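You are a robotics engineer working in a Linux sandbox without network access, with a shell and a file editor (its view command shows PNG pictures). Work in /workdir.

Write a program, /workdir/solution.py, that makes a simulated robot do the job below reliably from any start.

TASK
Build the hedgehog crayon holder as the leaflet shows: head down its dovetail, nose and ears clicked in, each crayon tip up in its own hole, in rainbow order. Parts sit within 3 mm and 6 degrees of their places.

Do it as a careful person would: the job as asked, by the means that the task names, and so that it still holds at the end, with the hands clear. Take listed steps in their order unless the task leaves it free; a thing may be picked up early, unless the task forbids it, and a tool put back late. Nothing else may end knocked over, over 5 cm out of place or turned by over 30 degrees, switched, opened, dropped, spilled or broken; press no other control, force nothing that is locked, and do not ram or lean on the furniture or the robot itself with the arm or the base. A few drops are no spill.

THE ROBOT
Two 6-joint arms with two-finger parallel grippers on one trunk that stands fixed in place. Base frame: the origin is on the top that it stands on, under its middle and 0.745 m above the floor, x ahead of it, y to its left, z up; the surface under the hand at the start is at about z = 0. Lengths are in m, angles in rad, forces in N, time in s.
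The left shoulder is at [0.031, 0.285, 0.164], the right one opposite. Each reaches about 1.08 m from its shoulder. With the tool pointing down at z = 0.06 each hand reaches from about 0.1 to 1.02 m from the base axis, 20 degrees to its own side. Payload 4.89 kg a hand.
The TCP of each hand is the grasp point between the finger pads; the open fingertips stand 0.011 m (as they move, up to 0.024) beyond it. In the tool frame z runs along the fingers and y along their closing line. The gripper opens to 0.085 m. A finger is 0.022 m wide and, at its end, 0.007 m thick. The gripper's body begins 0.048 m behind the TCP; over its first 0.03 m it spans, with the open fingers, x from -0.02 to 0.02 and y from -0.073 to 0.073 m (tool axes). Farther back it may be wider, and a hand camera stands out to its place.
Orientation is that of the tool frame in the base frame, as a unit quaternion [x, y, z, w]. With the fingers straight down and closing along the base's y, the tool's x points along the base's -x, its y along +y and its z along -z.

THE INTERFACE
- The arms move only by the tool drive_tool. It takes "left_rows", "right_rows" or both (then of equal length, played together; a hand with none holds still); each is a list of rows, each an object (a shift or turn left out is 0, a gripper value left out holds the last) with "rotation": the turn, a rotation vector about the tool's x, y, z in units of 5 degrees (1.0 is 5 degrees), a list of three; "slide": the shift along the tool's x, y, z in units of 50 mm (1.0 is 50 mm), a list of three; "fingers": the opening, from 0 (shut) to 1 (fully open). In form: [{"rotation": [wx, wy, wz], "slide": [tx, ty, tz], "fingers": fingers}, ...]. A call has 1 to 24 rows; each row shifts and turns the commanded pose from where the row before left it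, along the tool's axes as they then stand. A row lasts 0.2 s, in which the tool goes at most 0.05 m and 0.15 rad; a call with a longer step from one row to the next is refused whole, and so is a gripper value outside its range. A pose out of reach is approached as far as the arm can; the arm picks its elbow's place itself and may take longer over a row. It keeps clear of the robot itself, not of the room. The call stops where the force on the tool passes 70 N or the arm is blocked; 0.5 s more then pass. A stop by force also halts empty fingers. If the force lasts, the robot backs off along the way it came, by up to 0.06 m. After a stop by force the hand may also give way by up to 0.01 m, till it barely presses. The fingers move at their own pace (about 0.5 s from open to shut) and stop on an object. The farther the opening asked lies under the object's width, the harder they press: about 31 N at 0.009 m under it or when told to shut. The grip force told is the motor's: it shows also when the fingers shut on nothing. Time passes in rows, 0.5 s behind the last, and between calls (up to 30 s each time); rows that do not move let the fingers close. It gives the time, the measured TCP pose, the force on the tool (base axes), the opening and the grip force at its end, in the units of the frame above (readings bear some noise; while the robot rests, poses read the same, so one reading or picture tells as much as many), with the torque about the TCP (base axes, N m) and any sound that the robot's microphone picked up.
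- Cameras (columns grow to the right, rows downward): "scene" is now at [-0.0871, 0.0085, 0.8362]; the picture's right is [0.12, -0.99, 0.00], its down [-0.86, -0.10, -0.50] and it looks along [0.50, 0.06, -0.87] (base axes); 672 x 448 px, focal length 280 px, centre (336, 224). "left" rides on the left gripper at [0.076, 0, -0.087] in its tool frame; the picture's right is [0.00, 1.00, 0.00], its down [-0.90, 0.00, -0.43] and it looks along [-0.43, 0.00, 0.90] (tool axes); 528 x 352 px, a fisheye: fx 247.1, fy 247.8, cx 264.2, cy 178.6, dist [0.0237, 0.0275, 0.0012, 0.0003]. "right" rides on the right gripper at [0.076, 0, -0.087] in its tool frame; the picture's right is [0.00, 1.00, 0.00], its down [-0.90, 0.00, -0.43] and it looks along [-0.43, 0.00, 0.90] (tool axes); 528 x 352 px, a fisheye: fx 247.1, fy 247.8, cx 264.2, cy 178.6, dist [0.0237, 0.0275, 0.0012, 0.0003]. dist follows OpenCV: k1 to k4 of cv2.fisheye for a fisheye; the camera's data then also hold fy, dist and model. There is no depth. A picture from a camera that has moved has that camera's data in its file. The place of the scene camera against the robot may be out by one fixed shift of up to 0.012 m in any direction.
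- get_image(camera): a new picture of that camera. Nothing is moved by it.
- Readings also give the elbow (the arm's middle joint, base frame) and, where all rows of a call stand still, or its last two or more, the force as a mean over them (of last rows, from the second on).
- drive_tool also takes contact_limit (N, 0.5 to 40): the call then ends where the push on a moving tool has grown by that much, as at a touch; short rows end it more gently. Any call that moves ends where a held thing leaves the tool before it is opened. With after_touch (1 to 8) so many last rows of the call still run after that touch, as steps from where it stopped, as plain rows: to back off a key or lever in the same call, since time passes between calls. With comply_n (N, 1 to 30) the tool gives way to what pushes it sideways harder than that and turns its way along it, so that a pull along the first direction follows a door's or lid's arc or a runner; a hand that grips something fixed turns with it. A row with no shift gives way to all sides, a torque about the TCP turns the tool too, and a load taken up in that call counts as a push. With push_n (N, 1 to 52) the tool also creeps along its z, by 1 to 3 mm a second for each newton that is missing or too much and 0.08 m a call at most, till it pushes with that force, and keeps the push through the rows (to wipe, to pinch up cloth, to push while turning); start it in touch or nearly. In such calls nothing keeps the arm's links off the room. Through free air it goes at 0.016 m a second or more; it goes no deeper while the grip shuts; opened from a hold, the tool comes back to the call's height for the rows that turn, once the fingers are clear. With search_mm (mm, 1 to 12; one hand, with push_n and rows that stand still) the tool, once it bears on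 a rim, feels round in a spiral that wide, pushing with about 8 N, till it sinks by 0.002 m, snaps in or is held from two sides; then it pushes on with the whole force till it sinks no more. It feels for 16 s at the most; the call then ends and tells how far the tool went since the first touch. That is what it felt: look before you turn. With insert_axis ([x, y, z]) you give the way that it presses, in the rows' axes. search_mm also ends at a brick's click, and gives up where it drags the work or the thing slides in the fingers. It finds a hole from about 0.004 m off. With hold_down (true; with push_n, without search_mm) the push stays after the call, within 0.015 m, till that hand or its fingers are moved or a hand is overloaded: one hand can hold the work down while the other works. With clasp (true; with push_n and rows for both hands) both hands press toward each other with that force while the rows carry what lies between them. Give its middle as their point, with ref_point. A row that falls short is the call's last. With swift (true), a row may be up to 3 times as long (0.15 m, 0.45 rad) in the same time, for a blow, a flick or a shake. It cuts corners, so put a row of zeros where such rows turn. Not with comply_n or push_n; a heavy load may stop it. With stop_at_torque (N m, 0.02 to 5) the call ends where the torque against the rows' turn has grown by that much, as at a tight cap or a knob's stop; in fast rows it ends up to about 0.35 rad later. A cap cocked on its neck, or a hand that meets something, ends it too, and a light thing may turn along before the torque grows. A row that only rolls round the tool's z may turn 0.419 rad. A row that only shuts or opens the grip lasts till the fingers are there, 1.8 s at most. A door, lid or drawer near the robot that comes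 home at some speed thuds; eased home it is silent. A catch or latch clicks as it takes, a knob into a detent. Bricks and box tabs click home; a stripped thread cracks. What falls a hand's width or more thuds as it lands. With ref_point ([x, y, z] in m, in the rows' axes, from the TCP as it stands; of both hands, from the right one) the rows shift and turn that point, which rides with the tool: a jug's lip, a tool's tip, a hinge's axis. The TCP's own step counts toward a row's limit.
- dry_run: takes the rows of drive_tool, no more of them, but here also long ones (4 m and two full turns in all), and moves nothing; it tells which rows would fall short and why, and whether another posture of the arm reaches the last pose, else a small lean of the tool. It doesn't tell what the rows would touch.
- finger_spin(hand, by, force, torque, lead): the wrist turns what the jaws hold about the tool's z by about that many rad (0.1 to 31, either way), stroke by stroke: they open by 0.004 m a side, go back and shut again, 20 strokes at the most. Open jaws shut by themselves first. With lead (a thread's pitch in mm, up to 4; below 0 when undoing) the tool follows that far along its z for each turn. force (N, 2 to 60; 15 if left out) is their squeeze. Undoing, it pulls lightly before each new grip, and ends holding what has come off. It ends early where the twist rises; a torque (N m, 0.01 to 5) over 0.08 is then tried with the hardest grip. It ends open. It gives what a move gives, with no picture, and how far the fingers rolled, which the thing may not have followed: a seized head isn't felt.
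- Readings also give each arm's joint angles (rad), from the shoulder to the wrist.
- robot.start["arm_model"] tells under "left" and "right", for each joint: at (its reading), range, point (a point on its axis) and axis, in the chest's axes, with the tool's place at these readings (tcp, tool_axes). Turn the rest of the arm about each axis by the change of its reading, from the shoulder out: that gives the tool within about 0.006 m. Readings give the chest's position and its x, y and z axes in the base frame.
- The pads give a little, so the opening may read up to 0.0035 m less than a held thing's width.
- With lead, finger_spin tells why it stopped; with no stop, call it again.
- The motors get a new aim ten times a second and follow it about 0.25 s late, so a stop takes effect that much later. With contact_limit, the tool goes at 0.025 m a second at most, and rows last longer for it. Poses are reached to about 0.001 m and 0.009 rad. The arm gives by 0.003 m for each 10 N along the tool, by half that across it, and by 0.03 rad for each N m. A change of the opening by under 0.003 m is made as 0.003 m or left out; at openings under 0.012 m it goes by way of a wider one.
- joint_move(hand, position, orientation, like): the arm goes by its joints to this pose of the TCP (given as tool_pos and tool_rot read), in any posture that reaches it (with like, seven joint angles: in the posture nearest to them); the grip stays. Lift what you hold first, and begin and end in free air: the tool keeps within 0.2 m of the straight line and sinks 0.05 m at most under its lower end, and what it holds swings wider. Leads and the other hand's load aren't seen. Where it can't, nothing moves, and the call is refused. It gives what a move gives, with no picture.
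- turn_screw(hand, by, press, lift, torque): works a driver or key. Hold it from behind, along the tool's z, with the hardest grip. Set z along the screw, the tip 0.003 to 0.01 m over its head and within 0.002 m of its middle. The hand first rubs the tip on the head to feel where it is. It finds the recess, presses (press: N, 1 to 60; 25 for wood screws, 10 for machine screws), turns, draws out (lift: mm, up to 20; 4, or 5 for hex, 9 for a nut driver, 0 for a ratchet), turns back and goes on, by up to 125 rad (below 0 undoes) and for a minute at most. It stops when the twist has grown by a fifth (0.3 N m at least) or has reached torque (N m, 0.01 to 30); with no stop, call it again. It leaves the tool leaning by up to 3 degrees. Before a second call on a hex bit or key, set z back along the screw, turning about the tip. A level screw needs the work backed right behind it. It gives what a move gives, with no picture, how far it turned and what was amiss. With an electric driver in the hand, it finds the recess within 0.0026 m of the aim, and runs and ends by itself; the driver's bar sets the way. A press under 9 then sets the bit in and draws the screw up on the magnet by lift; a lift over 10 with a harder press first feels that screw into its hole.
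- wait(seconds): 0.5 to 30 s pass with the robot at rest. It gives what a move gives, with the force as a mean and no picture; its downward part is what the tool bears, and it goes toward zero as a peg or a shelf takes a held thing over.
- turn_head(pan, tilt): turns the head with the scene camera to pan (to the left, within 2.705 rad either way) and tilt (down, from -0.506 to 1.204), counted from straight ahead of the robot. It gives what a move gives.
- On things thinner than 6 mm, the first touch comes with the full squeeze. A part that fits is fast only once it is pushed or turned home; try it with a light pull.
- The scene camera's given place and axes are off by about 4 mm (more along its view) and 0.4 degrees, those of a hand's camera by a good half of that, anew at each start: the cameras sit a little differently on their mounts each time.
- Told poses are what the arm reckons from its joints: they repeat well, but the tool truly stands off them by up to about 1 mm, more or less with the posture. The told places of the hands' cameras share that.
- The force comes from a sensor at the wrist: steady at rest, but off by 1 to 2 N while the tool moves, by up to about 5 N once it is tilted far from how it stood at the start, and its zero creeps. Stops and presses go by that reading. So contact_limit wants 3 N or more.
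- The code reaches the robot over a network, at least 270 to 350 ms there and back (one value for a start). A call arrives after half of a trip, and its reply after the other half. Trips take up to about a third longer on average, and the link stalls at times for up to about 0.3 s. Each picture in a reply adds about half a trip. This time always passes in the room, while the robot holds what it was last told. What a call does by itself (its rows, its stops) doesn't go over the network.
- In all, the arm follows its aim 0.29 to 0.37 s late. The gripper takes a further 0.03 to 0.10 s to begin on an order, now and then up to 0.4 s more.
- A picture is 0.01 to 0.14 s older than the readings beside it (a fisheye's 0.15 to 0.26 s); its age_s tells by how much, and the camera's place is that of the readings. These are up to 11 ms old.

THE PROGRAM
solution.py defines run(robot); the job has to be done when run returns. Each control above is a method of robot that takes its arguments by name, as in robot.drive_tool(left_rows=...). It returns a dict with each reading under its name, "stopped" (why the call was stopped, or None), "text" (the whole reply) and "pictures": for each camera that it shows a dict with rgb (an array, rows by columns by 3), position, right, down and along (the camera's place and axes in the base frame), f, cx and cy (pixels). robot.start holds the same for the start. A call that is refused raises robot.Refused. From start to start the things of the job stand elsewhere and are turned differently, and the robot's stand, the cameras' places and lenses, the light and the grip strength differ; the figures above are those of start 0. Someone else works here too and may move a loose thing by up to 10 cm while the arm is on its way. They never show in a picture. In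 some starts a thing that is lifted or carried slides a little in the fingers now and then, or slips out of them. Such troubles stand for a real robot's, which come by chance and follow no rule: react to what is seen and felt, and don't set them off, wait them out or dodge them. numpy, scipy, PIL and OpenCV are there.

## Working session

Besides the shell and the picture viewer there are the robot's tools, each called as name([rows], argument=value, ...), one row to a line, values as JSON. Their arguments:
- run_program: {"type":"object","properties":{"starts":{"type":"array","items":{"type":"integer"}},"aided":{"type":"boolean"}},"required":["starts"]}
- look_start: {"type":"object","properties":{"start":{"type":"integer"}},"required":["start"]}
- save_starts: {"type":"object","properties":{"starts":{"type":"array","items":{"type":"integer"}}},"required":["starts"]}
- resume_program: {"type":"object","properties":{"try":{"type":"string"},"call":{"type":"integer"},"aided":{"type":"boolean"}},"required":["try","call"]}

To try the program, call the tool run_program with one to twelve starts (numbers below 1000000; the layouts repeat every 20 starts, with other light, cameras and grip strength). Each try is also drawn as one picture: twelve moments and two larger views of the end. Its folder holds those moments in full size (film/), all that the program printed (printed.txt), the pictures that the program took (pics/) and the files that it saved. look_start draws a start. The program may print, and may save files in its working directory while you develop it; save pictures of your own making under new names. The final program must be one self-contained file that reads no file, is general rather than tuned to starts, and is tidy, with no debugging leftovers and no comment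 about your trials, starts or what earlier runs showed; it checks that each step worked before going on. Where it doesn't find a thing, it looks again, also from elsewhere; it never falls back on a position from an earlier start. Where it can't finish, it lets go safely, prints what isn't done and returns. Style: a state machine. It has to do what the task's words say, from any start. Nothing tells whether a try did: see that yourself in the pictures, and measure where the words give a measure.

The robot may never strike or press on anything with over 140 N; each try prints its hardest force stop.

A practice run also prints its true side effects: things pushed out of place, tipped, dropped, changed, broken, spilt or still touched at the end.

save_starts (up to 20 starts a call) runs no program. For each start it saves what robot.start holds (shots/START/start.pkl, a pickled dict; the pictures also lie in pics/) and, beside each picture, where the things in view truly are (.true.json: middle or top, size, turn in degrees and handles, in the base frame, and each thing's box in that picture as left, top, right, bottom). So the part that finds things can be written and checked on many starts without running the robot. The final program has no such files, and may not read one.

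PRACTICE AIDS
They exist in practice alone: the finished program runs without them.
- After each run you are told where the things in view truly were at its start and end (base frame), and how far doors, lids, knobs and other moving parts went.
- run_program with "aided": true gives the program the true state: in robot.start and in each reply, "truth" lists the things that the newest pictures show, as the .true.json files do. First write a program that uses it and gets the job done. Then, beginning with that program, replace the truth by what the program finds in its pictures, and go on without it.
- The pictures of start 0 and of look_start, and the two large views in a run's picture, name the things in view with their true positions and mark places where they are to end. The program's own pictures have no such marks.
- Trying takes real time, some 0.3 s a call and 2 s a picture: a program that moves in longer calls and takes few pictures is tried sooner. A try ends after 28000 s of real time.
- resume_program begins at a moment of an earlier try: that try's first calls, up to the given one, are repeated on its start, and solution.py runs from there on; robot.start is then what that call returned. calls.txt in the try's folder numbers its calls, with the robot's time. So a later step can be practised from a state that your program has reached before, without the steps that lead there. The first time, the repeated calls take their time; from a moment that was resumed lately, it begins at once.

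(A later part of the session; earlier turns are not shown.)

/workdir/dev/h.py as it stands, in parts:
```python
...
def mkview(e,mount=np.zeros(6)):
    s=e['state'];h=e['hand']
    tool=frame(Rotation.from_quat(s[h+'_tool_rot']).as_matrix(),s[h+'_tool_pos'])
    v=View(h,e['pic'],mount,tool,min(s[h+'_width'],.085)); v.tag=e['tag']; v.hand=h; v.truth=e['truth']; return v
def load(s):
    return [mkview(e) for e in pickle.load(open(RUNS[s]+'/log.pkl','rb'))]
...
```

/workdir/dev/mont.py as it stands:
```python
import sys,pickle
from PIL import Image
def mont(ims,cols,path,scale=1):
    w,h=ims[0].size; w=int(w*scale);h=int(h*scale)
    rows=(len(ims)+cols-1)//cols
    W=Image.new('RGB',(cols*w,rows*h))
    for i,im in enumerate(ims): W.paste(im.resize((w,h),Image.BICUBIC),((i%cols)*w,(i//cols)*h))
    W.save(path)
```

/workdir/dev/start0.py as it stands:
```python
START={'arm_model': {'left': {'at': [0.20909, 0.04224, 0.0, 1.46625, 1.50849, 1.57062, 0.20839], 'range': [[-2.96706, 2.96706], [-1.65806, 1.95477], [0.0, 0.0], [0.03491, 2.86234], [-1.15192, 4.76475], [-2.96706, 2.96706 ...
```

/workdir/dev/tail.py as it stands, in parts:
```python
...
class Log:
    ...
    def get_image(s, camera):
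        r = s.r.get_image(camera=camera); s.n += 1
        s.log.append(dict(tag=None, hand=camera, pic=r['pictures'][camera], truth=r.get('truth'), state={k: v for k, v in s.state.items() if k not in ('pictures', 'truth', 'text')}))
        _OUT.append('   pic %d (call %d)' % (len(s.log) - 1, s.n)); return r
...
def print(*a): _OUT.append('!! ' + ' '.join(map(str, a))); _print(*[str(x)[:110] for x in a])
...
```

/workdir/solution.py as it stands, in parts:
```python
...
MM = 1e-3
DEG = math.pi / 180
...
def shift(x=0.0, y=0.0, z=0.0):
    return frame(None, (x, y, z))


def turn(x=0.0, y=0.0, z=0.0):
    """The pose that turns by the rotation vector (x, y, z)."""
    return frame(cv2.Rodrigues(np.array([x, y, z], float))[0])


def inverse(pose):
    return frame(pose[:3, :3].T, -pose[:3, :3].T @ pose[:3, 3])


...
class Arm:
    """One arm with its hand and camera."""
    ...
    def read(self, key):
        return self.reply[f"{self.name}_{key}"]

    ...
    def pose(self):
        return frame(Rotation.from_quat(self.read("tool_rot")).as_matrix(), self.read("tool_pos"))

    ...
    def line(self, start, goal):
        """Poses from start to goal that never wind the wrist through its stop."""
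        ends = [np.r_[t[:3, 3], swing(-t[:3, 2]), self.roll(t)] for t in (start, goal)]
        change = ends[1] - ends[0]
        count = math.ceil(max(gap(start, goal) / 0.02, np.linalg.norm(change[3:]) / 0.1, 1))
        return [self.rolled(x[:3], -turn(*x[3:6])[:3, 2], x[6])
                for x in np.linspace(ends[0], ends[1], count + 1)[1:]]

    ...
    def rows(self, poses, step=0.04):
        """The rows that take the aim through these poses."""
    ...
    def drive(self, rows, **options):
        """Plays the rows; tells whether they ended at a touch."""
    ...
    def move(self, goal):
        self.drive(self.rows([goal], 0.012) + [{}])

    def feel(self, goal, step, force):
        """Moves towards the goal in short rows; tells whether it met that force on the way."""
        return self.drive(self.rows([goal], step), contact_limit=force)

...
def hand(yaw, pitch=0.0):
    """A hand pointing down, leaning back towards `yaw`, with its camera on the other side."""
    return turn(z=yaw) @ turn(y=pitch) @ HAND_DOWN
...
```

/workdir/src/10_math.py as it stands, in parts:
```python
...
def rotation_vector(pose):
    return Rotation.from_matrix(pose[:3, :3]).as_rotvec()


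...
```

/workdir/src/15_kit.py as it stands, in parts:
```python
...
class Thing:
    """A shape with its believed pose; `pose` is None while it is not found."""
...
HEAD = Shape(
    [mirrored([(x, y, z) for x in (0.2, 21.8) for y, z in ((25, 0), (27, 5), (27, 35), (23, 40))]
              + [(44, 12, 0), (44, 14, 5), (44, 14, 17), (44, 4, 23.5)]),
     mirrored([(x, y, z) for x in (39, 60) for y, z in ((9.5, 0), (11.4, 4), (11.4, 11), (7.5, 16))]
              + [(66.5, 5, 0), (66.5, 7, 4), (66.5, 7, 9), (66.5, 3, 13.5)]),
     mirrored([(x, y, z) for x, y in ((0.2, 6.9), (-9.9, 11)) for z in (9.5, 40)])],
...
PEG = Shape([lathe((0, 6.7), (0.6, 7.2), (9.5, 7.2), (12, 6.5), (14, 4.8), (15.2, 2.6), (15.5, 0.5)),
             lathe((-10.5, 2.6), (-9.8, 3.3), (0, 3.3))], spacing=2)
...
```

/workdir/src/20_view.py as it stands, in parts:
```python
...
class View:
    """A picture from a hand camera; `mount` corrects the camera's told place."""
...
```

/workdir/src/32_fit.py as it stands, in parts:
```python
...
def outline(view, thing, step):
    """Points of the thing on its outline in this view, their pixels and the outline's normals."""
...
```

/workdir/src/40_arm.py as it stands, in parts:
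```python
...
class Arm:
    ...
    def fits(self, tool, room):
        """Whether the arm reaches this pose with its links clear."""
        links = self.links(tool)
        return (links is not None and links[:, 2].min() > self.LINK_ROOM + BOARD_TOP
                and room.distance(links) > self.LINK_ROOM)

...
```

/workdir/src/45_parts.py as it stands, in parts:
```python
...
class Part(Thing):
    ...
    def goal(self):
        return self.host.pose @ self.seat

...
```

run_program(starts=[0])

```text
start 0: the program ran to its end; ended at 91 s after 58 calls; force stops 0; side effects: none; picture: runs/016_start0/film.png
truly, at the start (base frame, m): hedgehog head middle [0.389, 0.122, 0.029], turned 57.0 degrees; red jumbo crayon middle [0.41, -0.202, 0.053], turned -90.0 degrees; orange jumbo crayon middle [0.31, -0.248, 0.053], turned -90.0 degrees; yellow jumbo crayon middle [0.41, -0.294, 0.053], turned -90.0 degrees; green jumbo crayon middle [0.31, -0.156, 0.053], turned -90.0 degrees; teal jumbo crayon middle [0.31, -0.294, 0.053], turned -90.0 degrees; blue jumbo crayon middle [0.41, -0.248, 0.053], turned -90.0 degrees; purple jumbo crayon middle [0.31, -0.202, 0.053], turned -90.0 degrees; pink jumbo crayon middle [0.41, -0.156, 0.053], turned -90.0 degrees; hedgehog nose middle [0.305, 0.341, 0.016], turned 93.0 degrees; hedgehog ear middle [0.313, 0.114, 0.016], turned 139.0 degrees; hedgehog ear middle [0.48, 0.18, 0.016], turned -58.0 degrees; hedgehog leaflet middle [0.638, 0.0, 0.133], turned -89.0 degrees; hedgehog body middle [0.365, -0.029, 0.038], turned -90.0 degrees
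truly, at the end (base frame, m): hedgehog head middle [0.389, 0.122, 0.029], turned 57.0 degrees; red jumbo crayon middle [0.41, -0.202, 0.053], turned -90.0 degrees; orange jumbo crayon middle [0.31, -0.248, 0.053], turned -90.0 degrees; yellow jumbo crayon middle [0.41, -0.294, 0.053], turned -90.0 degrees; green jumbo crayon middle [0.31, -0.156, 0.053], turned -90.0 degrees; teal jumbo crayon middle [0.31, -0.294, 0.053], turned -90.0 degrees; blue jumbo crayon middle [0.41, -0.248, 0.053], turned -90.0 degrees; purple jumbo crayon middle [0.31, -0.202, 0.053], turned -90.0 degrees; pink jumbo crayon middle [0.41, -0.156, 0.053], turned -90.0 degrees; hedgehog nose middle [0.305, 0.341, 0.016], turned 93.0 degrees; hedgehog ear middle [0.313, 0.114, 0.016], turned 139.0 degrees; hedgehog ear middle [0.48, 0.18, 0.016], turned -58.0 degrees; hedgehog body middle [0.365, -0.029, 0.038], turned -90.0 degrees; hedgehog kit board middle [0.345, 0.0, 0.013], turned -90.0 degrees; hedgehog leaflet middle [0.638, 0.0, 0.133], turned -89.0 degrees
time: 90.7
left_tool_pos: [0.3654, 0.0503, 0.1988]
left_tool_rot: [0.706, 0.708, 0.002, 0.0]
left_ft_force: [-0.8, -0.4, 1.7]
left_torque: [0.06, -0.14, 0.0]
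left_width: 0.0853
left_finger_force: 0.0
left_joint angles: [0.6, -0.005, 0.0, 1.963, 1.958, 1.574, -0.967]
left_elbow: [0.0542, 0.415, 0.589]
right_tool_pos: [0.5007, -0.2537, 0.3595]
right_tool_rot: [0.001, 1.0, 0.0, 0.0]
right_ft_force: [-0.1, 0.2, -0.1]
right_torque: [-0.02, -0.02, 0.0]
right_width: 0.0853
right_finger_force: 0.0
right_joint angles: [0.073, -0.094, 0.0, 1.628, 1.534, 1.571, 0.073]
right_elbow: [0.019, -0.416, 0.5869]
left joints allow a turn about the tool's z of: [2.094, -4.014]
chest position: [0.0, 0.0001, 0.164]
chest axes: [[1.0, 0.0, 0.0], [0.0, 1.0, 0.0], [0.0, 0.0, 1.0]]
head pan, tilt: [0.115, 1.045]
```

```bash
cd /workdir; cat > dev/x1r.py <<'EOF'
import pickle, numpy as np, sys
from scipy.spatial.transform import Rotation as R
np.set_printoptions(suppress=True, linewidth=200)
L = pickle.load(open(sys.argv[1], 'rb')); t=0
for e in L:
    d = (e['pose'][:3,3]-e['aim'][:3,3])*1e3
    r = R.from_matrix(e['pose'][:3,:3]@e['aim'][:3,:3].T).as_rotvec()*1e3
    print('%-12s'%e['tag'], '%.1f'%(e['t']-t), d.round(2), r.round(0), e['q'][[0,1,3,4,5,6]], e['f']); t=e['t']
EOF
python dev/x1r.py runs/016_start0/x1.pkl
```

```text
arrive       3.8 [0.1 0.2 0.5] [ 4. -1.  3.] [ 0.6   -0.007  1.96   1.953  1.576 -0.969] [ 0.  -0.2  0. ]
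still        1.2 [0.2 0.3 0.6] [ 3. -3.  3.] [ 0.6   -0.007  1.96   1.953  1.576 -0.967] [ 0.  -0.2  0.1]
still        1.2 [0.2 0.3 0.6] [ 3. -3.  3.] [ 0.6   -0.007  1.96   1.953  1.576 -0.967] [-0.1 -0.1  0.3]
still        1.1 [0.2 0.3 0.6] [ 3. -3.  3.] [ 0.6   -0.007  1.96   1.953  1.576 -0.967] [-0.2 -0.3  0.1]
x0.3         1.4 [-0.1  0.3  0.6] [ 3. -3.  3.] [ 0.6   -0.007  1.96   1.953  1.576 -0.967] [-0.1 -0.1  0.1]
x0.6         1.4 [0.5 0.3 0.5] [ 3. -3.  3.] [ 0.599 -0.005  1.958  1.953  1.576 -0.969] [-0.2  0.5  0.2]
x0.9         1.3 [0.1 0.2 0.5] [ 3. -3.  3.] [ 0.599 -0.005  1.958  1.953  1.576 -0.969] [0.  0.4 0.2]
x1.2         1.4 [-0.2  0.2  0.5] [ 3. -3.  3.] [ 0.599 -0.005  1.958  1.953  1.576 -0.969] [-0.3  0.4  0.2]
x1.5         1.4 [-0.5  0.2  0.5] [ 3. -3.  3.] [ 0.599 -0.005  1.958  1.953  1.576 -0.969] [-0.2  0.4  0.1]
x1.8         1.3 [0.3 0.5 0.6] [ 3. -3.  3.] [ 0.597 -0.003  1.957  1.953  1.576 -0.97 ] [-0.1  0.6  0.4]
x1.5         1.4 [0.6 0.4 0.7] [ 3. -3.  3.] [ 0.597 -0.003  1.957  1.953  1.576 -0.97 ] [-0.1  0.5  0.3]
x1.2         1.3 [-0.1  0.3  0.8] [ 3. -3.  3.] [ 0.599 -0.005  1.958  1.953  1.576 -0.969] [0.1 0.4 0.6]
x0.9         1.4 [0.2 0.3 0.7] [ 3. -3.  3.] [ 0.599 -0.005  1.958  1.953  1.576 -0.969] [0.1 0.3 0.6]
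x0.6         1.4 [0.5 0.3 0.7] [ 3. -3.  3.] [ 0.599 -0.005  1.958  1.953  1.576 -0.969] [-0.1  0.4  0.5]
x0.3         1.4 [-0.1  0.2  0.6] [ 3. -3.  3.] [ 0.6   -0.007  1.96   1.953  1.576 -0.967] [-0.5  0.5  0.2]
x0.0         1.3 [0.2 0.2 0.6] [ 3. -3.  3.] [ 0.6   -0.007  1.96   1.953  1.576 -0.967] [-0.5  0.4  0. ]
y0.3         1.4 [ 0.2 -0.1  0.6] [ 3. -3.  3.] [ 0.6   -0.007  1.96   1.953  1.576 -0.967] [-0.4  0.7  0.2]
y0.6         1.3 [ 0.2 -0.4  0.6] [ 3. -3.  3.] [ 0.6   -0.007  1.96   1.953  1.576 -0.967] [-0.6  0.5  0. ]
y0.9         1.4 [0.  0.3 0.6] [ 3. -3.  3.] [ 0.599 -0.009  1.962  1.953  1.576 -0.969] [-0.7  0.3  0.5]
y1.2         1.4 [0.  0.  0.6] [ 3. -3.  3.] [ 0.599 -0.009  1.962  1.953  1.576 -0.969] [-0.6  0.5  0.4]
y1.5         1.4 [ 0.  -0.3  0.6] [ 3. -3.  3.] [ 0.599 -0.009  1.962  1.953  1.576 -0.969] [-0.6  0.5  0.3]
y1.8         1.3 [ 0.  -0.6  0.6] [ 3. -3.  3.] [ 0.599 -0.009  1.962  1.953  1.576 -0.969] [-0.7  0.7  0.4]
y1.5         1.4 [ 0.  -0.3  0.6] [ 3. -3.  3.] [ 0.599 -0.009  1.962  1.953  1.576 -0.969] [-0.7  0.3  0.4]
y1.2         1.4 [0.  0.  0.6] [ 3. -3.  3.] [ 0.599 -0.009  1.962  1.953  1.576 -0.969] [-0.8  0.4  0.5]
y0.9         1.4 [0.  0.3 0.6] [ 3. -3.  3.] [ 0.599 -0.009  1.962  1.953  1.576 -0.969] [-0.7  0.3  0.6]
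y0.6         1.3 [0.  0.6 0.6] [ 3. -3.  3.] [ 0.599 -0.009  1.962  1.953  1.576 -0.969] [-0.7  0.5  0.5]
y0.3         1.4 [ 0.3 -0.   0.5] [ 3. -3.  3.] [ 0.6   -0.007  1.96   1.953  1.576 -0.967] [-0.8  0.5  0.5]
y0.0         1.4 [0.3 0.3 0.6] [ 3. -3.  3.] [ 0.6   -0.007  1.96   1.953  1.576 -0.967] [-0.7  0.5  0.5]
up5          1.4 [0.3 0.1 0.7] [ 3. -3.  3.] [ 0.6   -0.01   1.951  1.939  1.576 -0.967] [-0.9  0.2 -0.3]
down5        1.3 [0.2 0.1 0.4] [ 3. -3.  3.] [ 0.6   -0.005  1.96   1.953  1.576 -0.967] [-0.6 -0.5  0.8]
up5          1.4 [0.4 0.  0.5] [ 3. -3.  3.] [ 0.6   -0.01   1.951  1.939  1.576 -0.967] [-1.6  0.3 -0.5]
down5        1.3 [0.3 0.  0.1] [ 3. -3.  3.] [ 0.6   -0.005  1.96   1.953  1.576 -0.967] [-0.9 -0.5  0.4]
up5          1.4 [0.  0.  0.8] [ 3. -3.  3.] [ 0.6   -0.01   1.95   1.939  1.576 -0.967] [-1.1  0.2  0. ]
down5        1.4 [0.2 0.  0.4] [ 3. -3.  3.] [ 0.6   -0.005  1.96   1.953  1.576 -0.967] [-0.8 -1.   0.7]
up20         1.6 [-0.1  0.1  0.4] [ 3. -3.  3.] [ 0.6   -0.024  1.923  1.899  1.576 -0.967] [-0.6 -0.2  0. ]
down20       1.5 [0.1 0.3 0.4] [ 4. -1.  3.] [ 0.6   -0.007  1.96   1.953  1.576 -0.967] [-0.4 -0.7  1.1]
up20         1.6 [-0.1  0.3  0.8] [ 3. -3.  3.] [ 0.6   -0.024  1.923  1.897  1.576 -0.967] [-0.6  0.2  0.1]
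down20       1.6 [ 0.1  0.  -0.3] [ 4. -1.  3.] [ 0.6   -0.005  1.962  1.955  1.576 -0.967] [-1.1 -0.1 -0.2]
up20         1.5 [ 0.2 -0.1 -0.1] [ 3. -3.  3.] [ 0.6   -0.023  1.923  1.899  1.576 -0.967] [-0.6 -0.6 -1. ]
down20       1.6 [0.  0.1 0.3] [ 3. -3.  3.] [ 0.6   -0.005  1.96   1.953  1.576 -0.967] [-0.8 -0.3  1.1]
up10         1.4 [-0.2  0.1 -0.1] [ 3. -3.  3.] [ 0.6   -0.016  1.943  1.927  1.576 -0.967] [-0.6 -0.1  0. ]
feel10       4.0 [ 0.3  0.  -0.4] [ 3. -3.  3.] [ 0.6   -0.005  1.962  1.955  1.576 -0.967] [-0.9 -0.1  0.4]
up10         1.3 [ 0.1 -0.1  0.1] [ 3. -3.  3.] [ 0.6   -0.014  1.943  1.927  1.576 -0.967] [-0.8 -0.5 -0.5]
feel10       4.0 [ 0.3 -0.4 -0.4] [ 3. -3.  3.] [ 0.6   -0.005  1.96   1.955  1.576 -0.967] [-0.6  0.1  0.6]
up10         1.4 [ 0.1  0.  -0.5] [ 3. -3.  3.] [ 0.6   -0.014  1.943  1.929  1.576 -0.967] [-0.6  0.3  0.1]
feel10       4.0 [ 0.2 -0.2 -1.4] [ 3. -3.  3.] [ 0.6   -0.003  1.962  1.958  1.576 -0.967] [-1.1 -0.2  0.7]
up10         1.3 [ 0.  -0.3 -1.6] [ 3. -3.  3.] [ 0.6   -0.014  1.944  1.93   1.576 -0.967] [-0.5 -0.3  0. ]
fast feel10  1.6 [ 0.2 -0.6 -1.6] [ 4. -1.  3.] [ 0.6   -0.003  1.962  1.958  1.576 -0.967] [-0.5  0.2  1. ]
up10         1.4 [ 0.2 -0.4 -1.6] [ 3. -3.  3.] [ 0.6   -0.014  1.944  1.93   1.576 -0.967] [-0.7 -0.2  0. ]
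fast feel10  1.6 [-0.1 -0.1 -1. ] [ 4. -1.  3.] [ 0.6   -0.003  1.962  1.957  1.576 -0.967] [-0.7 -0.7  0.9]
side         1.3 [ 0.4 -0.2 -0.9] [ 3. -3.  3.] [ 0.588  0.012  1.946  1.957  1.576 -0.979] [-1.7  0.   0.5]
back 10 0    1.4 [ 0.  -0.1 -0.8] [ 3. -3.  3.] [ 0.6   -0.005  1.962  1.957  1.576 -0.967] [ 0.  -0.2  0.2]
side         1.3 [ 0.9 -0.1 -1.2] [ 3. -3.  3.] [ 0.613 -0.019  1.977  1.957  1.576 -0.955] [-0.7 -0.3  0.4]
back -10 0   1.4 [ 0.5  0.1 -1. ] [ 3. -3.  3.] [ 0.6   -0.003  1.962  1.957  1.574 -0.967] [-1.5 -0.9  0.4]
side         1.4 [ 0.3  0.1 -1.1] [ 3. -3.  3.] [ 0.581 -0.024  1.981  1.958  1.574 -0.986] [-1.3 -0.5  0.7]
back 0 10    1.3 [ 0.1 -0.1 -1.4] [ 4. -1.  3.] [ 0.6   -0.003  1.962  1.957  1.576 -0.967] [-1.1  0.3  0.5]
side         1.4 [ 0.4  0.1 -1.3] [ 4. -1.  3.] [ 0.618  0.014  1.943  1.957  1.576 -0.949] [-1.   0.   0.3]
back 0 -10   1.4 [ 0.4  0.3 -1.2] [ 3. -3.  3.] [ 0.6   -0.005  1.963  1.958  1.574 -0.967] [-0.8 -0.4  1.7]
```

```bash
cd /workdir; cat > dev/x2.py <<'EOF'
import pickle
def run(robot):
    arm = Arm(robot, "left")
    log = []
    def rec(tag, goal=None):
        log.append(dict(tag=tag, aim=(arm.aim if goal is None else goal).copy(), pose=arm.pose.copy(), q=np.array(arm.read("joint angles")), t=arm.reply["time"], f=np.array(arm.read("ft_force"))))
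    def mv(goal, tag, pad=1, step=0.012, **o):
        arm.drive(arm.rows([goal], step) + [{}] * pad, **o); rec(tag)
    G = shift(0.365, 0.05, 0.20) @ hand(-math.pi / 2)
    arm.drive(arm.rows(arm.line(arm.pose, G)) + [{}]); rec("arrive")
    for i, d in enumerate((0.15, 0.3, 0.45, 0.6, 0.75, 0.9, 0.45, 0)):
        mv(shift(z=3 * MM * ((i + 1) % 2)) @ G @ turn(y=d * DEG), "rot%.2f" % d)
    for i, d in enumerate((0.3, 0.6, 0.9, 1.2, 1.5, 1.0, 0.5, 0)):
        mv(shift(d * MM, 0, z=3 * MM * ((i + 1) % 2)) @ G, "x%.1f" % d)
    for i, d in enumerate((0.3, 0.6, 0.9, 1.2, 1.5, 1.0, 0.5, 0)):
        mv(shift(0, d * MM, z=3 * MM * ((i + 1) % 2)) @ G, "y%.1f" % d)
    for i in range(12):
        arm.aim = arm.pose
        mv(shift(z=4 * MM * ((i + 1) % 2)) @ G, "rebase")
    G = shift(0.365, 0.05, 0.20) @ hand(-math.pi / 2, 35 * DEG)
    mv(G, "tilt")
    for i in range(4):
        arm.aim = arm.pose
        mv(shift(z=5 * MM) @ G, "up")
        arm.aim = arm.pose
        arm.drive(arm.rows([shift(z=3 * MM) @ G]) + arm.rows([G], 0.7 * MM), contact_limit=4); rec("feel")
    for i in range(8):
        arm.aim = arm.pose
        mv(shift(z=4 * MM * ((i + 1) % 2)) @ G, "nopad", 0)
    pickle.dump(log, open("x1.pkl", "wb"))
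EOF
cat src/10* src/15* src/20* src/40* dev/x2.py > solution.py
```

```text
(no output)
```

run_program(starts=[0], aided=true)

```text
start 0: the program ran to its end; ended at 79 s after 54 calls; force stops 0; side effects: none; picture: runs/017_start0/film.png
truly, at the start (base frame, m): hedgehog head middle [0.389, 0.122, 0.029], turned 57.0 degrees; red jumbo crayon middle [0.41, -0.202, 0.053], turned -90.0 degrees; orange jumbo crayon middle [0.31, -0.248, 0.053], turned -90.0 degrees; yellow jumbo crayon middle [0.41, -0.294, 0.053], turned -90.0 degrees; green jumbo crayon middle [0.31, -0.156, 0.053], turned -90.0 degrees; teal jumbo crayon middle [0.31, -0.294, 0.053], turned -90.0 degrees; blue jumbo crayon middle [0.41, -0.248, 0.053], turned -90.0 degrees; purple jumbo crayon middle [0.31, -0.202, 0.053], turned -90.0 degrees; pink jumbo crayon middle [0.41, -0.156, 0.053], turned -90.0 degrees; hedgehog nose middle [0.305, 0.341, 0.016], turned 93.0 degrees; hedgehog ear middle [0.313, 0.114, 0.016], turned 139.0 degrees; hedgehog ear middle [0.48, 0.18, 0.016], turned -58.0 degrees; hedgehog leaflet middle [0.638, 0.0, 0.133], turned -89.0 degrees; hedgehog body middle [0.365, -0.029, 0.038], turned -90.0 degrees
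truly, at the end (base frame, m): hedgehog head middle [0.389, 0.122, 0.029], turned 57.0 degrees; red jumbo crayon middle [0.41, -0.202, 0.053], turned -90.0 degrees; orange jumbo crayon middle [0.31, -0.248, 0.053], turned -90.0 degrees; yellow jumbo crayon middle [0.41, -0.294, 0.053], turned -90.0 degrees; green jumbo crayon middle [0.31, -0.156, 0.053], turned -90.0 degrees; teal jumbo crayon middle [0.31, -0.294, 0.053], turned -90.0 degrees; blue jumbo crayon middle [0.41, -0.248, 0.053], turned -90.0 degrees; purple jumbo crayon middle [0.31, -0.202, 0.053], turned -90.0 degrees; pink jumbo crayon middle [0.41, -0.156, 0.053], turned -90.0 degrees; hedgehog nose middle [0.305, 0.341, 0.016], turned 93.0 degrees; hedgehog ear middle [0.313, 0.114, 0.016], turned 139.0 degrees; hedgehog ear middle [0.48, 0.18, 0.016], turned -58.0 degrees; hedgehog body middle [0.365, -0.029, 0.038], turned -90.0 degrees; hedgehog kit board middle [0.345, 0.0, 0.013], turned -90.0 degrees; hedgehog leaflet middle [0.638, 0.0, 0.133], turned -89.0 degrees
```

```bash
cd /workdir; python dev/x1r.py runs/017_start0/x1.pkl | cut -d']' -f1,2
```

```text
arrive       3.8 [ 0.   0.  -0.3] [-0. -3.  0.
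rot0.15      1.4 [ 0.3 -0.1  0.1] [-3. -3.  3.
rot0.30      1.4 [ 0.  -0.1  0.8] [-5. -3.  3.
rot0.45      1.3 [ 0.3 -0.1  0.4] [ 1. -3.  1.
rot0.60      1.4 [ 0.3 -0.2  0.3] [-2. -3.  1.
rot0.75      1.3 [ 0.1 -0.1  0.3] [-5. -3.  1.
rot0.90      1.4 [0.1 0.  0. ] [ 1. -0.  3.
rot0.45      1.4 [ 0.  -0.3  0.2] [ 1. -3.  3.
rot0.00      1.4 [ 0.1 -0.1 -0.3] [ 0. -3.  1.
x0.3         1.4 [-0.3  0.   0.1] [ 0. -3.  1.
x0.6         1.4 [ 0.4  0.2 -0.1] [ 0. -3.  1.
x0.9         1.3 [0.2 0.  0. ] [ 0. -3.  1.
x1.2         1.4 [ 0.6  0.3 -0.2] [ 0. -3.  1.
x1.5         1.4 [0.4 0.2 0.3] [ 0. -3.  1.
x1.0         1.3 [-0.2  0.1  0. ] [ 0. -3.  1.
x0.5         1.4 [0.3 0.1 0. ] [ 0. -3.  1.
x0.0         1.4 [-0.3 -0.2 -0.3] [ 0. -3.  1.
y0.3         1.3 [-0.3 -0.2  0. ] [ 0. -3.  1.
y0.6         1.4 [0.7 0.6 0. ] [ 0. -3.  1.
y0.9         1.4 [0.8 0.  0.2] [ 0. -3.  1.
y1.2         1.3 [ 0.4 -0.2  0. ] [ 0. -3.  1.
y1.5         1.4 [ 0.6 -0.2  0.1] [ 0. -3.  1.
y1.0         1.4 [ 0.4  0.1 -0.2] [ 0. -3.  1.
y0.5         1.4 [ 0.6  0.7 -0.2] [ 0. -3.  1.
y0.0         1.4 [0.6 0.  0.8] [ 0. -3.  1.
rebase       1.4 [0.  0.  0.1] [-1.  4.  1.
rebase       1.3 [-0.2 -0.1 -0.4] [ 0. -3.  3.
rebase       1.4 [-0.4  0.1  0.1] [ 0. -3. -7.
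rebase       1.4 [-0.4  0.3 -0.3] [-1.  7.  1.
rebase       1.3 [ 0.9  0.1 -0. ] [ 0. -3.  1.
rebase       1.4 [-0.3  0.  -0.3] [ 0. -3.  1.
rebase       1.4 [-0.3 -0.1 -0.1] [ 0. -3.  1.
rebase       1.4 [0.7 0.1 0.5] [-1.  7.  1.
rebase       1.3 [-0.5 -0.1 -0.4] [ 0. -3. -7.
rebase       1.4 [0.6 0.  0.5] [-1. -1.  1.
rebase       1.3 [-0.1 -0.3 -0.3] [6. 3. 3.
rebase       1.4 [-0.4 -0.2  0.4] [-4.  4.  3.
tilt         2.2 [-0.3 -0.1  0.4] [-0. -1. -2.
up           1.4 [-0.2  0.1 -0.7] [-0. -1. -2.
feel         2.2 [0.7 0.3 0. ] [-0. -1. -2.
up           1.3 [-0.5  0.1  0.5] [-0. -1. -2.
feel         2.2 [-0.6  0.2  0.1] [1. 1. 8.
up           1.3 [ 0.7  0.1 -0.4] [-0. -1. -2.
feel         2.2 [-0.5  0.2  0.1] [-0. -1. -2.
up           1.4 [0.6 0.  0.3] [-0. -1. -2.
feel         2.2 [-0.4  0.  -0.3] [-0. -1. -2.
nopad        1.2 [-0.1  0.1 -0.1] [-2. 10.  7.
nopad        1.1 [0.1 0.2 0.1] [-0. -1. -2.
nopad        1.2 [0.4 0.  0.7] [ 6.  2. -1.
nopad        1.2 [ 0.1 -0.1  0.1] [-0. -1. -2.
nopad        1.2 [ 0.2 -0.2 -0.7] [-2. -0. -0.
nopad        1.1 [-1.   0.1  0.1] [-0. -1. -2.
nopad        1.2 [ 0.4 -0.1  1. ] [-2. -0.  1.
nopad        1.2 [ 0.1  0.1 -0.8] [ 1.  0. -1.
```

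```bash
cd /workdir; grep -n -E "pic|-- " runs/015*/dbg.txt | sed -n 25,42p; cat dev/start0.py | cut -c1-200; python - <<'EOF'
import pickle, numpy as np
np.set_printoptions(suppress=True, linewidth=200, precision=5)
L=pickle.load(open('/workdir/runs/015_start0/log.pkl','rb')); F=pickle.load(open('/workdir/runs/015_start0/fits.pkl','rb'))
for f in F[8:13]: print(f[0], f[1], f[2][:3].tolist())
print(L[21]['grasp'], L[21]['mount'])
print([t for t in L[21]['truth'] if 'head' in t['name']])
EOF
```

```text
49:   pic 18 (call 48)
51:-- choose head left 157
52:-- plan head left 157
53:-- approach head left 157
54:   pic 19 (call 50)
56:-- take head left 161
58:-- line_up head left 180
59:   pic 20 (call 64)
61:   pic 21 (call 66)
64:-- insert head left 192
116:-- recover head left 590
117:-- put_back head left 590
119:-- survey head left 606
120:   pic 22 (call 263)
121:   pic 23 (call 265)
122:   pic 24 (call 267)
123:   pic 25 (call 269)
124:   pic 26 (call 272)
START={'arm_model': {'left': {'at': [0.20909, 0.04224, 0.0, 1.46625, 1.50849, 1.57062, 0.20839], 'range': [[-2.96706, 2.96706], [-1.65806, 1.95477], [0.0, 0.0], [0.03491, 2.86234], [-1.15192, 4.76475]
18 head [[-0.5417887563833894, 0.8405146896137747, 0.0, 0.40451248298571546], [-0.8405146896137748, -0.5417887563833895, 0.0, 0.14587543725774235], [0.0, 0.0, 1.0, 0.009000000000000001]]
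19 head [[-0.5422421881840653, 0.8402222380735684, 0.0, 0.40473339875599795], [-0.8402222380735686, -0.5422421881840656, 0.0, 0.14574246559254672], [0.0, 0.0, 1.0, 0.009000000000000001]]
20 body [[0.002743564707132502, -0.9999962364192668, 0.0, 0.36596072410047487], [0.9999962364192668, 0.002743564707132501, 0.0, 0.0421953714523364], [0.0, 0.0, 1.0, 0.009000000000000001]]
21 head [[0.005846449775449094, -0.9999669494322556, 0.0056496962901977504, 0.36594973492988614], [0.9999796189517313, 0.005831843630112909, -0.0025983227327731804, 0.041987000352758166], [0.0025652887114096176, 0.005664772106822515, 0.9999806646384739, 0.07131420407382777]]
29 body [[-0.006803395320271776, -0.9999768566382506, 0.0, 0.36337318094639104], [0.9999768566382506, -0.006803395320271776, 0.0, 0.03967624719280312], [0.0, 0.0, 1.0, 0.009000000000000001]]
[[ 1.      -0.       0.00176 -0.01291]
 [-0.      -1.       0.       0.     ]
 [ 0.00176 -0.      -1.       0.02898]
 [ 0.       0.       0.       1.     ]] [ 0.0002   0.00134 -0.0014  -0.00568  0.00269  0.00448]
[{'name': 'hedgehog head', 'centre': [0.366, 0.071, 0.091], 'size': [0.076, 0.054, 0.04], 'yaw': -90.0, 'tilt': 0, 'foot_top_z': [0.071, 0.111]}]
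```

```bash
cd /workdir; cat > dev/x3.py <<'EOF'
import pickle
np.set_printoptions(suppress=True, linewidth=200)
def run(robot):
    robot.start.setdefault("arm_model", START["arm_model"])
    arm = Arm(robot, "left"); arm.mount = np.array([0.0002, 0.00134, -0.0014, -0.00568, 0.00269, 0.00448])
    seat = shift(0.36596, 0.042195, 0.009) @ turn(z=89.84 * DEG)
    grasp = inverse(shift(13 * MM, 0, 29 * MM) @ hand(math.pi))
    out = []; log = []
    def at(x, y, z): return seat @ shift(x * MM, y * MM, z * MM) @ inverse(grasp)
    def where(): return ((inverse(seat) @ arm.pose @ grasp)[:3, 3] / MM).round(1)
    def ft(): return np.array(arm.read("ft_force")) @ seat[:3, :3], np.array(arm.read("torque")) @ seat[:3, :3]
    def touch(goal, step, force):
        start = arm.aim
        hit = arm.feel(goal, step, force)
        if hit:
            arm.aim = shift(z=arm.pose[2, 3] - goal[2, 3]) @ goal
        return hit
    def truth():
        r = robot.get_image(camera="left"); log.append((r["pictures"]["left"], arm.pose))
        return [(t["name"][9:], t["centre"], t["yaw"], t["tilt"]) for t in r["truth"] if "head" in t["name"] or "body" in t["name"]]
    arm.aim = at(0, 0, 62)
    arm.move(at(2, 0, 56)); out.append(("start", where(), truth()))
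    out.append((touch(at(2, 0, 44), 1 * MM, 4), where()))
    for x in (1, 0, -1, -2):
        arm.move(at(x, 0, 44)); arm.drive([{}] * 3); out.append(("face", x, where(), *[v.round(2) for v in ft()]))
    out.append(truth())
    for y in (0, 1, 2, -1, -2):
        arm.move(at(-1.6, y, 44)); arm.drive([{}] * 2); f0 = ft(); p0 = where()
        hit = touch(at(-1.6, y, 30), 0.8 * MM, 6); arm.drive([{}] * 2); f1 = ft()
        out.append(("probe", y, hit, p0, where(), (f1[0] - f0[0]).round(1), (f1[1] - f0[1]).round(2)))
        arm.move(at(-1.6, y, 44))
        out.append(truth())
    open("out.txt", "w").write("\n".join(" ".join(map(str, o)) for o in out) + "\n"); pickle.dump(log, open("log.pkl", "wb"))
EOF
cat src/10* src/15* src/20* src/40* dev/start0.py dev/x3.py > solution.py
```

```text
(no output)
```

resume_program(try="015_start0", call=66, aided=true)

```text
start 0: the program ran to its end; ended at 258 s after 42 calls; force stops 0; side effects: hh head is still touched; picture: runs/018_start0/film.png
truly, at the start (base frame, m): hedgehog head middle [0.389, 0.122, 0.029], turned 57.0 degrees; red jumbo crayon middle [0.41, -0.202, 0.053], turned -90.0 degrees; orange jumbo crayon middle [0.31, -0.248, 0.053], turned -90.0 degrees; yellow jumbo crayon middle [0.41, -0.294, 0.053], turned -90.0 degrees; green jumbo crayon middle [0.31, -0.156, 0.053], turned -90.0 degrees; teal jumbo crayon middle [0.31, -0.294, 0.053], turned -90.0 degrees; blue jumbo crayon middle [0.41, -0.248, 0.053], turned -90.0 degrees; purple jumbo crayon middle [0.31, -0.202, 0.053], turned -90.0 degrees; pink jumbo crayon middle [0.41, -0.156, 0.053], turned -90.0 degrees; hedgehog nose middle [0.305, 0.341, 0.016], turned 93.0 degrees; hedgehog ear middle [0.313, 0.114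, 0.016], turned 139.0 degrees; hedgehog ear middle [0.48, 0.18, 0.016], turned -58.0 degrees; hedgehog leaflet middle [0.638, 0.0, 0.133], turned -89.0 degrees; hedgehog body middle [0.365, -0.029, 0.038], turned -90.0 degrees
truly, at the end (base frame, m): hedgehog head middle [0.368, 0.068, 0.074], turned -90.0 degrees; red jumbo crayon middle [0.41, -0.202, 0.053], turned -90.0 degrees; orange jumbo crayon middle [0.31, -0.248, 0.053], turned -90.0 degrees; yellow jumbo crayon middle [0.41, -0.294, 0.053], turned -90.0 degrees; green jumbo crayon middle [0.31, -0.156, 0.053], turned -90.0 degrees; teal jumbo crayon middle [0.31, -0.294, 0.053], turned -90.0 degrees; blue jumbo crayon middle [0.41, -0.248, 0.053], turned -90.0 degrees; purple jumbo crayon middle [0.31, -0.202, 0.053], turned -90.0 degrees; pink jumbo crayon middle [0.41, -0.156, 0.053], turned -90.0 degrees; hedgehog ear middle [0.313, 0.114, 0.016], turned 139.0 degrees; hedgehog ear middle [0.48, 0.18, 0.016], turned -59.0 degrees; hedgehog body middle [0.364, -0.03, 0.038], turned -90.0 degrees; hedgehog kit board middle [0.345, 0.0, 0.013], turned -90.0 degrees; hedgehog leaflet middle [0.638, 0.0, 0.133], turned -89.0 degrees
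```

```bash
cd /workdir; cat runs/018*/out.txt
```

```text
start [ 2.4 -0.2 55.8] [('head', [0.367, 0.073, 0.085], -90.0, 0), ('body', [0.365, -0.029, 0.038], -90.0, 0)]
False [ 1.9  0.3 44.1]
face 1 [ 1.1  0.1 43.9] [-0.3  1.3  0. ] [-0.18 -0.03  0.01]
face 0 [-0.1  0.1 43.7] [-0.3  1.2  0.3] [-0.17 -0.04  0.01]
face -1 [-1.1  0.1 43.4] [-0.1  1.   0.3] [-0.15 -0.02  0.01]
face -2 [-1.9 -0.2 44. ] [-0.4  1.1  0.1] [-0.15 -0.06  0.  ]
('head', [0.366, 0.069, 0.073], -90.0, 0) ('body', [0.365, -0.029, 0.038], -90.0, 0)
probe 0 True [-1.9 -0.2 44. ] [-1.9  0.1 38.2] [-0.4  1.   1.1] [-0.08 -0.03 -0.01]
('head', [0.366, 0.069, 0.073], -90.0, 0) ('body', [0.365, -0.029, 0.038], -90.0, 0)
probe 1 False [-1.8  0.9 43.7] [-1.5  0.8 29.7] [-0.3  0.3  0.7] [-0.05  0.01  0.01]
('head', [0.365, 0.068, 0.073], -90.0, 3) ('body', [0.365, -0.029, 0.038], -90.0, 0)
probe 2 False [-1.7  1.7 44. ] [-1.2  1.9 29. ] [ 1.  -0.3  0.9] [0.02 0.15 0.03]
('head', [0.364, 0.069, 0.073], -90.0, 3) ('body', [0.364, -0.03, 0.038], -90.0, 0)
probe -1 True [-1.6 -1.3 43.1] [-1.7 -1.3 40.4] [0.1 0.7 1.1] [-0.03  0.12 -0.01]
('head', [0.367, 0.068, 0.074], -90.0, 3) ('body', [0.364, -0.03, 0.038], -90.0, 0)
probe -2 True [-1.4 -2.1 44. ] [-1.9 -1.9 41.2] [-0.1  0.7  1.8] [-0.03  0.01  0.  ]
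('head', [0.368, 0.068, 0.074], -90.0, 3) ('body', [0.364, -0.03, 0.038], -90.0, 0)
```

```bash
cd /workdir; cat dev/h.py | head -30; cat > dev/x3r.py <<'EOF'
exec(open('/workdir/dev/h.py').read())
L = pickle.load(open(sys.argv[1], 'rb'))
mount = np.array([0.0002, 0.00134, -0.0014, -0.00568, 0.00269, 0.00448])
grasp = inverse(shift(13 * MM, 0, 29 * MM) @ hand(math.pi))
ims=[]
for pic, pose in L:
    v = View('left', pic, mount, pose, 0.054)
    t = Thing('head', HEAD, pose @ grasp)
    s = fit(t, [(v, v.free)], (2, 2, 2, 3, 3, 3))
    e = inverse(pose @ grasp) @ t.pose
    print('%.2f' % s, (e[:3, 3] / MM).round(2), (rotation_vector(e) / DEG).round(1))
    im = cv2.resize(pic['rgb'][60:330, 130:400], None, fx=2, fy=2, interpolation=cv2.INTER_CUBIC)
    for p in outline(v, t, 4)[1]: cv2.circle(im, tuple(((p - (130, 60) + .5) * 2 - .5).round().astype(int).tolist()), 1, (0, 255, 0), -1)
    ims.append(im)
cv2.imwrite('v/a.png', np.hstack([ims[1], ims[3]])[..., ::-1])
EOF
python dev/x3r.py runs/018_start0/log.pkl
```

```text
import sys,pickle,glob,time,os
DBG=lambda *a,**k:print(*a)
for f in sorted(glob.glob('/workdir/src/*.py')): exec(compile(open(f).read(),f,'exec'))
sys.path.insert(0,'/workdir/dev')
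from mont import mont
from PIL import Image
np.set_printoptions(suppress=True,linewidth=170,precision=2)
RUNS={int(d.split('start')[1]):d for d in glob.glob('/workdir/runs/01[34]_start*')}
def mkview(e,mount=np.zeros(6)):
    s=e['state'];h=e['hand']
    tool=frame(Rotation.from_quat(s[h+'_tool_rot']).as_matrix(),s[h+'_tool_pos'])
    v=View(h,e['pic'],mount,tool,min(s[h+'_width'],.085)); v.tag=e['tag']; v.hand=h; v.truth=e['truth']; return v
def load(s):
    return [mkview(e) for e in pickle.load(open(RUNS[s]+'/log.pkl','rb'))]
def truths(V):
    T={}
    for v in V:
        for t in v.truth: T[(t['name'],tuple(np.round(t['centre'],2)))]=t
    T=list(T.values()); get=lambda k:[t for t in T if k in t['name']]
    c=np.array(get('pink')[0]['centre']); o={}
    o['board']=shift(c[0]-.065,c[1]+.156,.009)
    b=get('body')[0]; o['body']=shift(*b['centre'][:2],.009)@turn(z=(b['yaw']+180)*DEG)@shift(.0705)
    h=get('head')[0]; o['head']=shift(*h['centre'][:2],.009)@turn(z=(h['yaw']+180)*DEG)@shift(-.028)
    o['leaflet']=get('leaflet')[0]; o['pegs']=get(' ear')+get('nose'); o['crayons']=get('crayon')
    return o
def err(a,b):
    d=inverse(b)@a; return np.r_[d[:3,3]/MM,rotation_vector(d)[2]/DEG].round(1)
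0.67 [-0.46 -0.48 -0.04] [-0.3 -0.5  0. ]
0.69 [-0.33 -0.24 -0.16] [-0.3 -0.3 -0. ]
0.68 [-0.42 -0.42 -0.15] [-0.3 -0.3 -0. ]
0.72 [-0.91 -0.7   0.16] [-0.3 -2.2  0.4]
0.70 [-0.67 -0.04  0.3 ] [-0.2 -2.1  0.4]
0.73 [-0.19 -0.57  0.07] [-0.4 -2.1  0.4]
0.72 [-0.7  -0.48  0.24] [-0.4 -2.   0.4]
```

View /workdir/v/a.png

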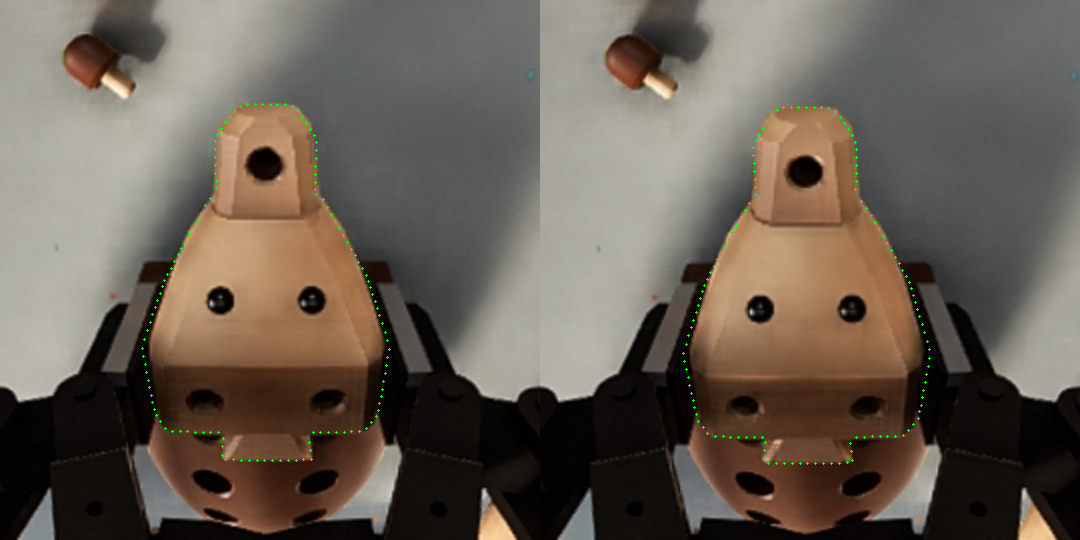

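```bash
cd /workdir; grep -E "pic|-- |in hand|!!|>>|width|match nose" runs/015*/dbg.txt | awk '/take nose/{p=1} p' | grep -v -E "^   pic (5|6|7|8|9)[0-9] " | cut -c1-150 | head -24; cat > dev/x4.py <<'EOF'
exec(open('/workdir/dev/h.py').read())
L = pickle.load(open('runs/015_start0/log.pkl', 'rb'))
ims=[]
for i,e in enumerate(L):
    if e['grasp'] is not None and i>35:
        v = mkview(e, e['mount']); t = Thing('p', PEG, v.tool @ e['grasp'])
        print(i, e['state']['left_width'], [(x['centre'],x['tilt']) for x in e['truth'] if 'nose' in x['name']], (t.middle/MM).round(1))
        c = np.array([200,150]); S=4
        im = e['pic']['rgb'].copy(); im[v.free==0] = im[v.free==0]*0.7+(0,0,60)
        im = cv2.resize(im[c[1]:c[1]+130, c[0]:c[0]+130], None, fx=S, fy=S, interpolation=cv2.INTER_CUBIC)
        for p in outline(v, t, 2)[1]: cv2.circle(im, tuple(((p - c + .5) * S - .5).round().astype(int).tolist()), 1, (0, 255, 0), -1)
        ims.append(im)
cv2.imwrite('v/a.png', np.hstack(ims[:2])[..., ::-1])
EOF
python dev/x4.py
```

```text
-- take nose left 798
  width 14.4 err [ 0.05 -0.36  0.33]
-- line_up nose left 817
   pic 38 (call 357)
   pic 39 (call 359)
  match nose 0.71 [364.2 104.2  62.8] yaw 31.1 err [0.2 9.2 4.8] T 91.0 1
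  in hand [-8.75  0.71  4.61] [ 0.  -0.1 -0. ]
-- insert nose left 827
!! nose: the hand has no room at the part's place
-- recover nose left 827
-- put_back nose left 827
   >> 365 stopped in row 24 (left hand): the force on the tool changed by as much as was asked; the commanded pose now lies on the row's line, as far 
-- survey nose left 847
   pic 40 (call 370)
   pic 41 (call 372)
   pic 42 (call 374)
   pic 43 (call 376)
   pic 44 (call 379)
   pic 45 (call 381)
   pic 46 (call 383)
   pic 47 (call 385)
-- choose nose right 891
-- plan nose right 891
-- inspect nose right 891
38 0.0144 [([0.365, 0.027, 0.088], 54)] [365.2  26.2  88.6]
39 0.0144 [([0.364, 0.095, 0.058], 1)] [363.6  95.4  58.2]
51 0.0144 [([0.365, 0.027, 0.089], 51)] [364.9  26.6  90.4]
52 0.0144 [([0.364, 0.094, 0.057], 2)] [364.1  95.6  58.1]
64 0.0144 [([0.364, 0.026, 0.089], 51)] [364.2  26.4  90.2]
65 0.0144 [([0.364, 0.093, 0.057], 2)] [363.8  94.9  57.3]
77 0.0144 [([0.363, 0.027, 0.09], 53)] [362.8  26.4  89.9]
78 0.0144 [([0.364, 0.096, 0.058], 1)] [363.9  96.2  58. ]
90 0.0144 [([0.363, 0.027, 0.09], 52)] [362.6  26.2  90.4]
91 0.0144 [([0.364, 0.096, 0.058], 1)] [363.9  95.4  58. ]
114 0.0144 [([0.366, 0.027, 0.086], 51)] [365.7  27.1  88.2]
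115 0.0144 [([0.364, 0.094, 0.057], 2)] [363.8  95.6  58.9]
```

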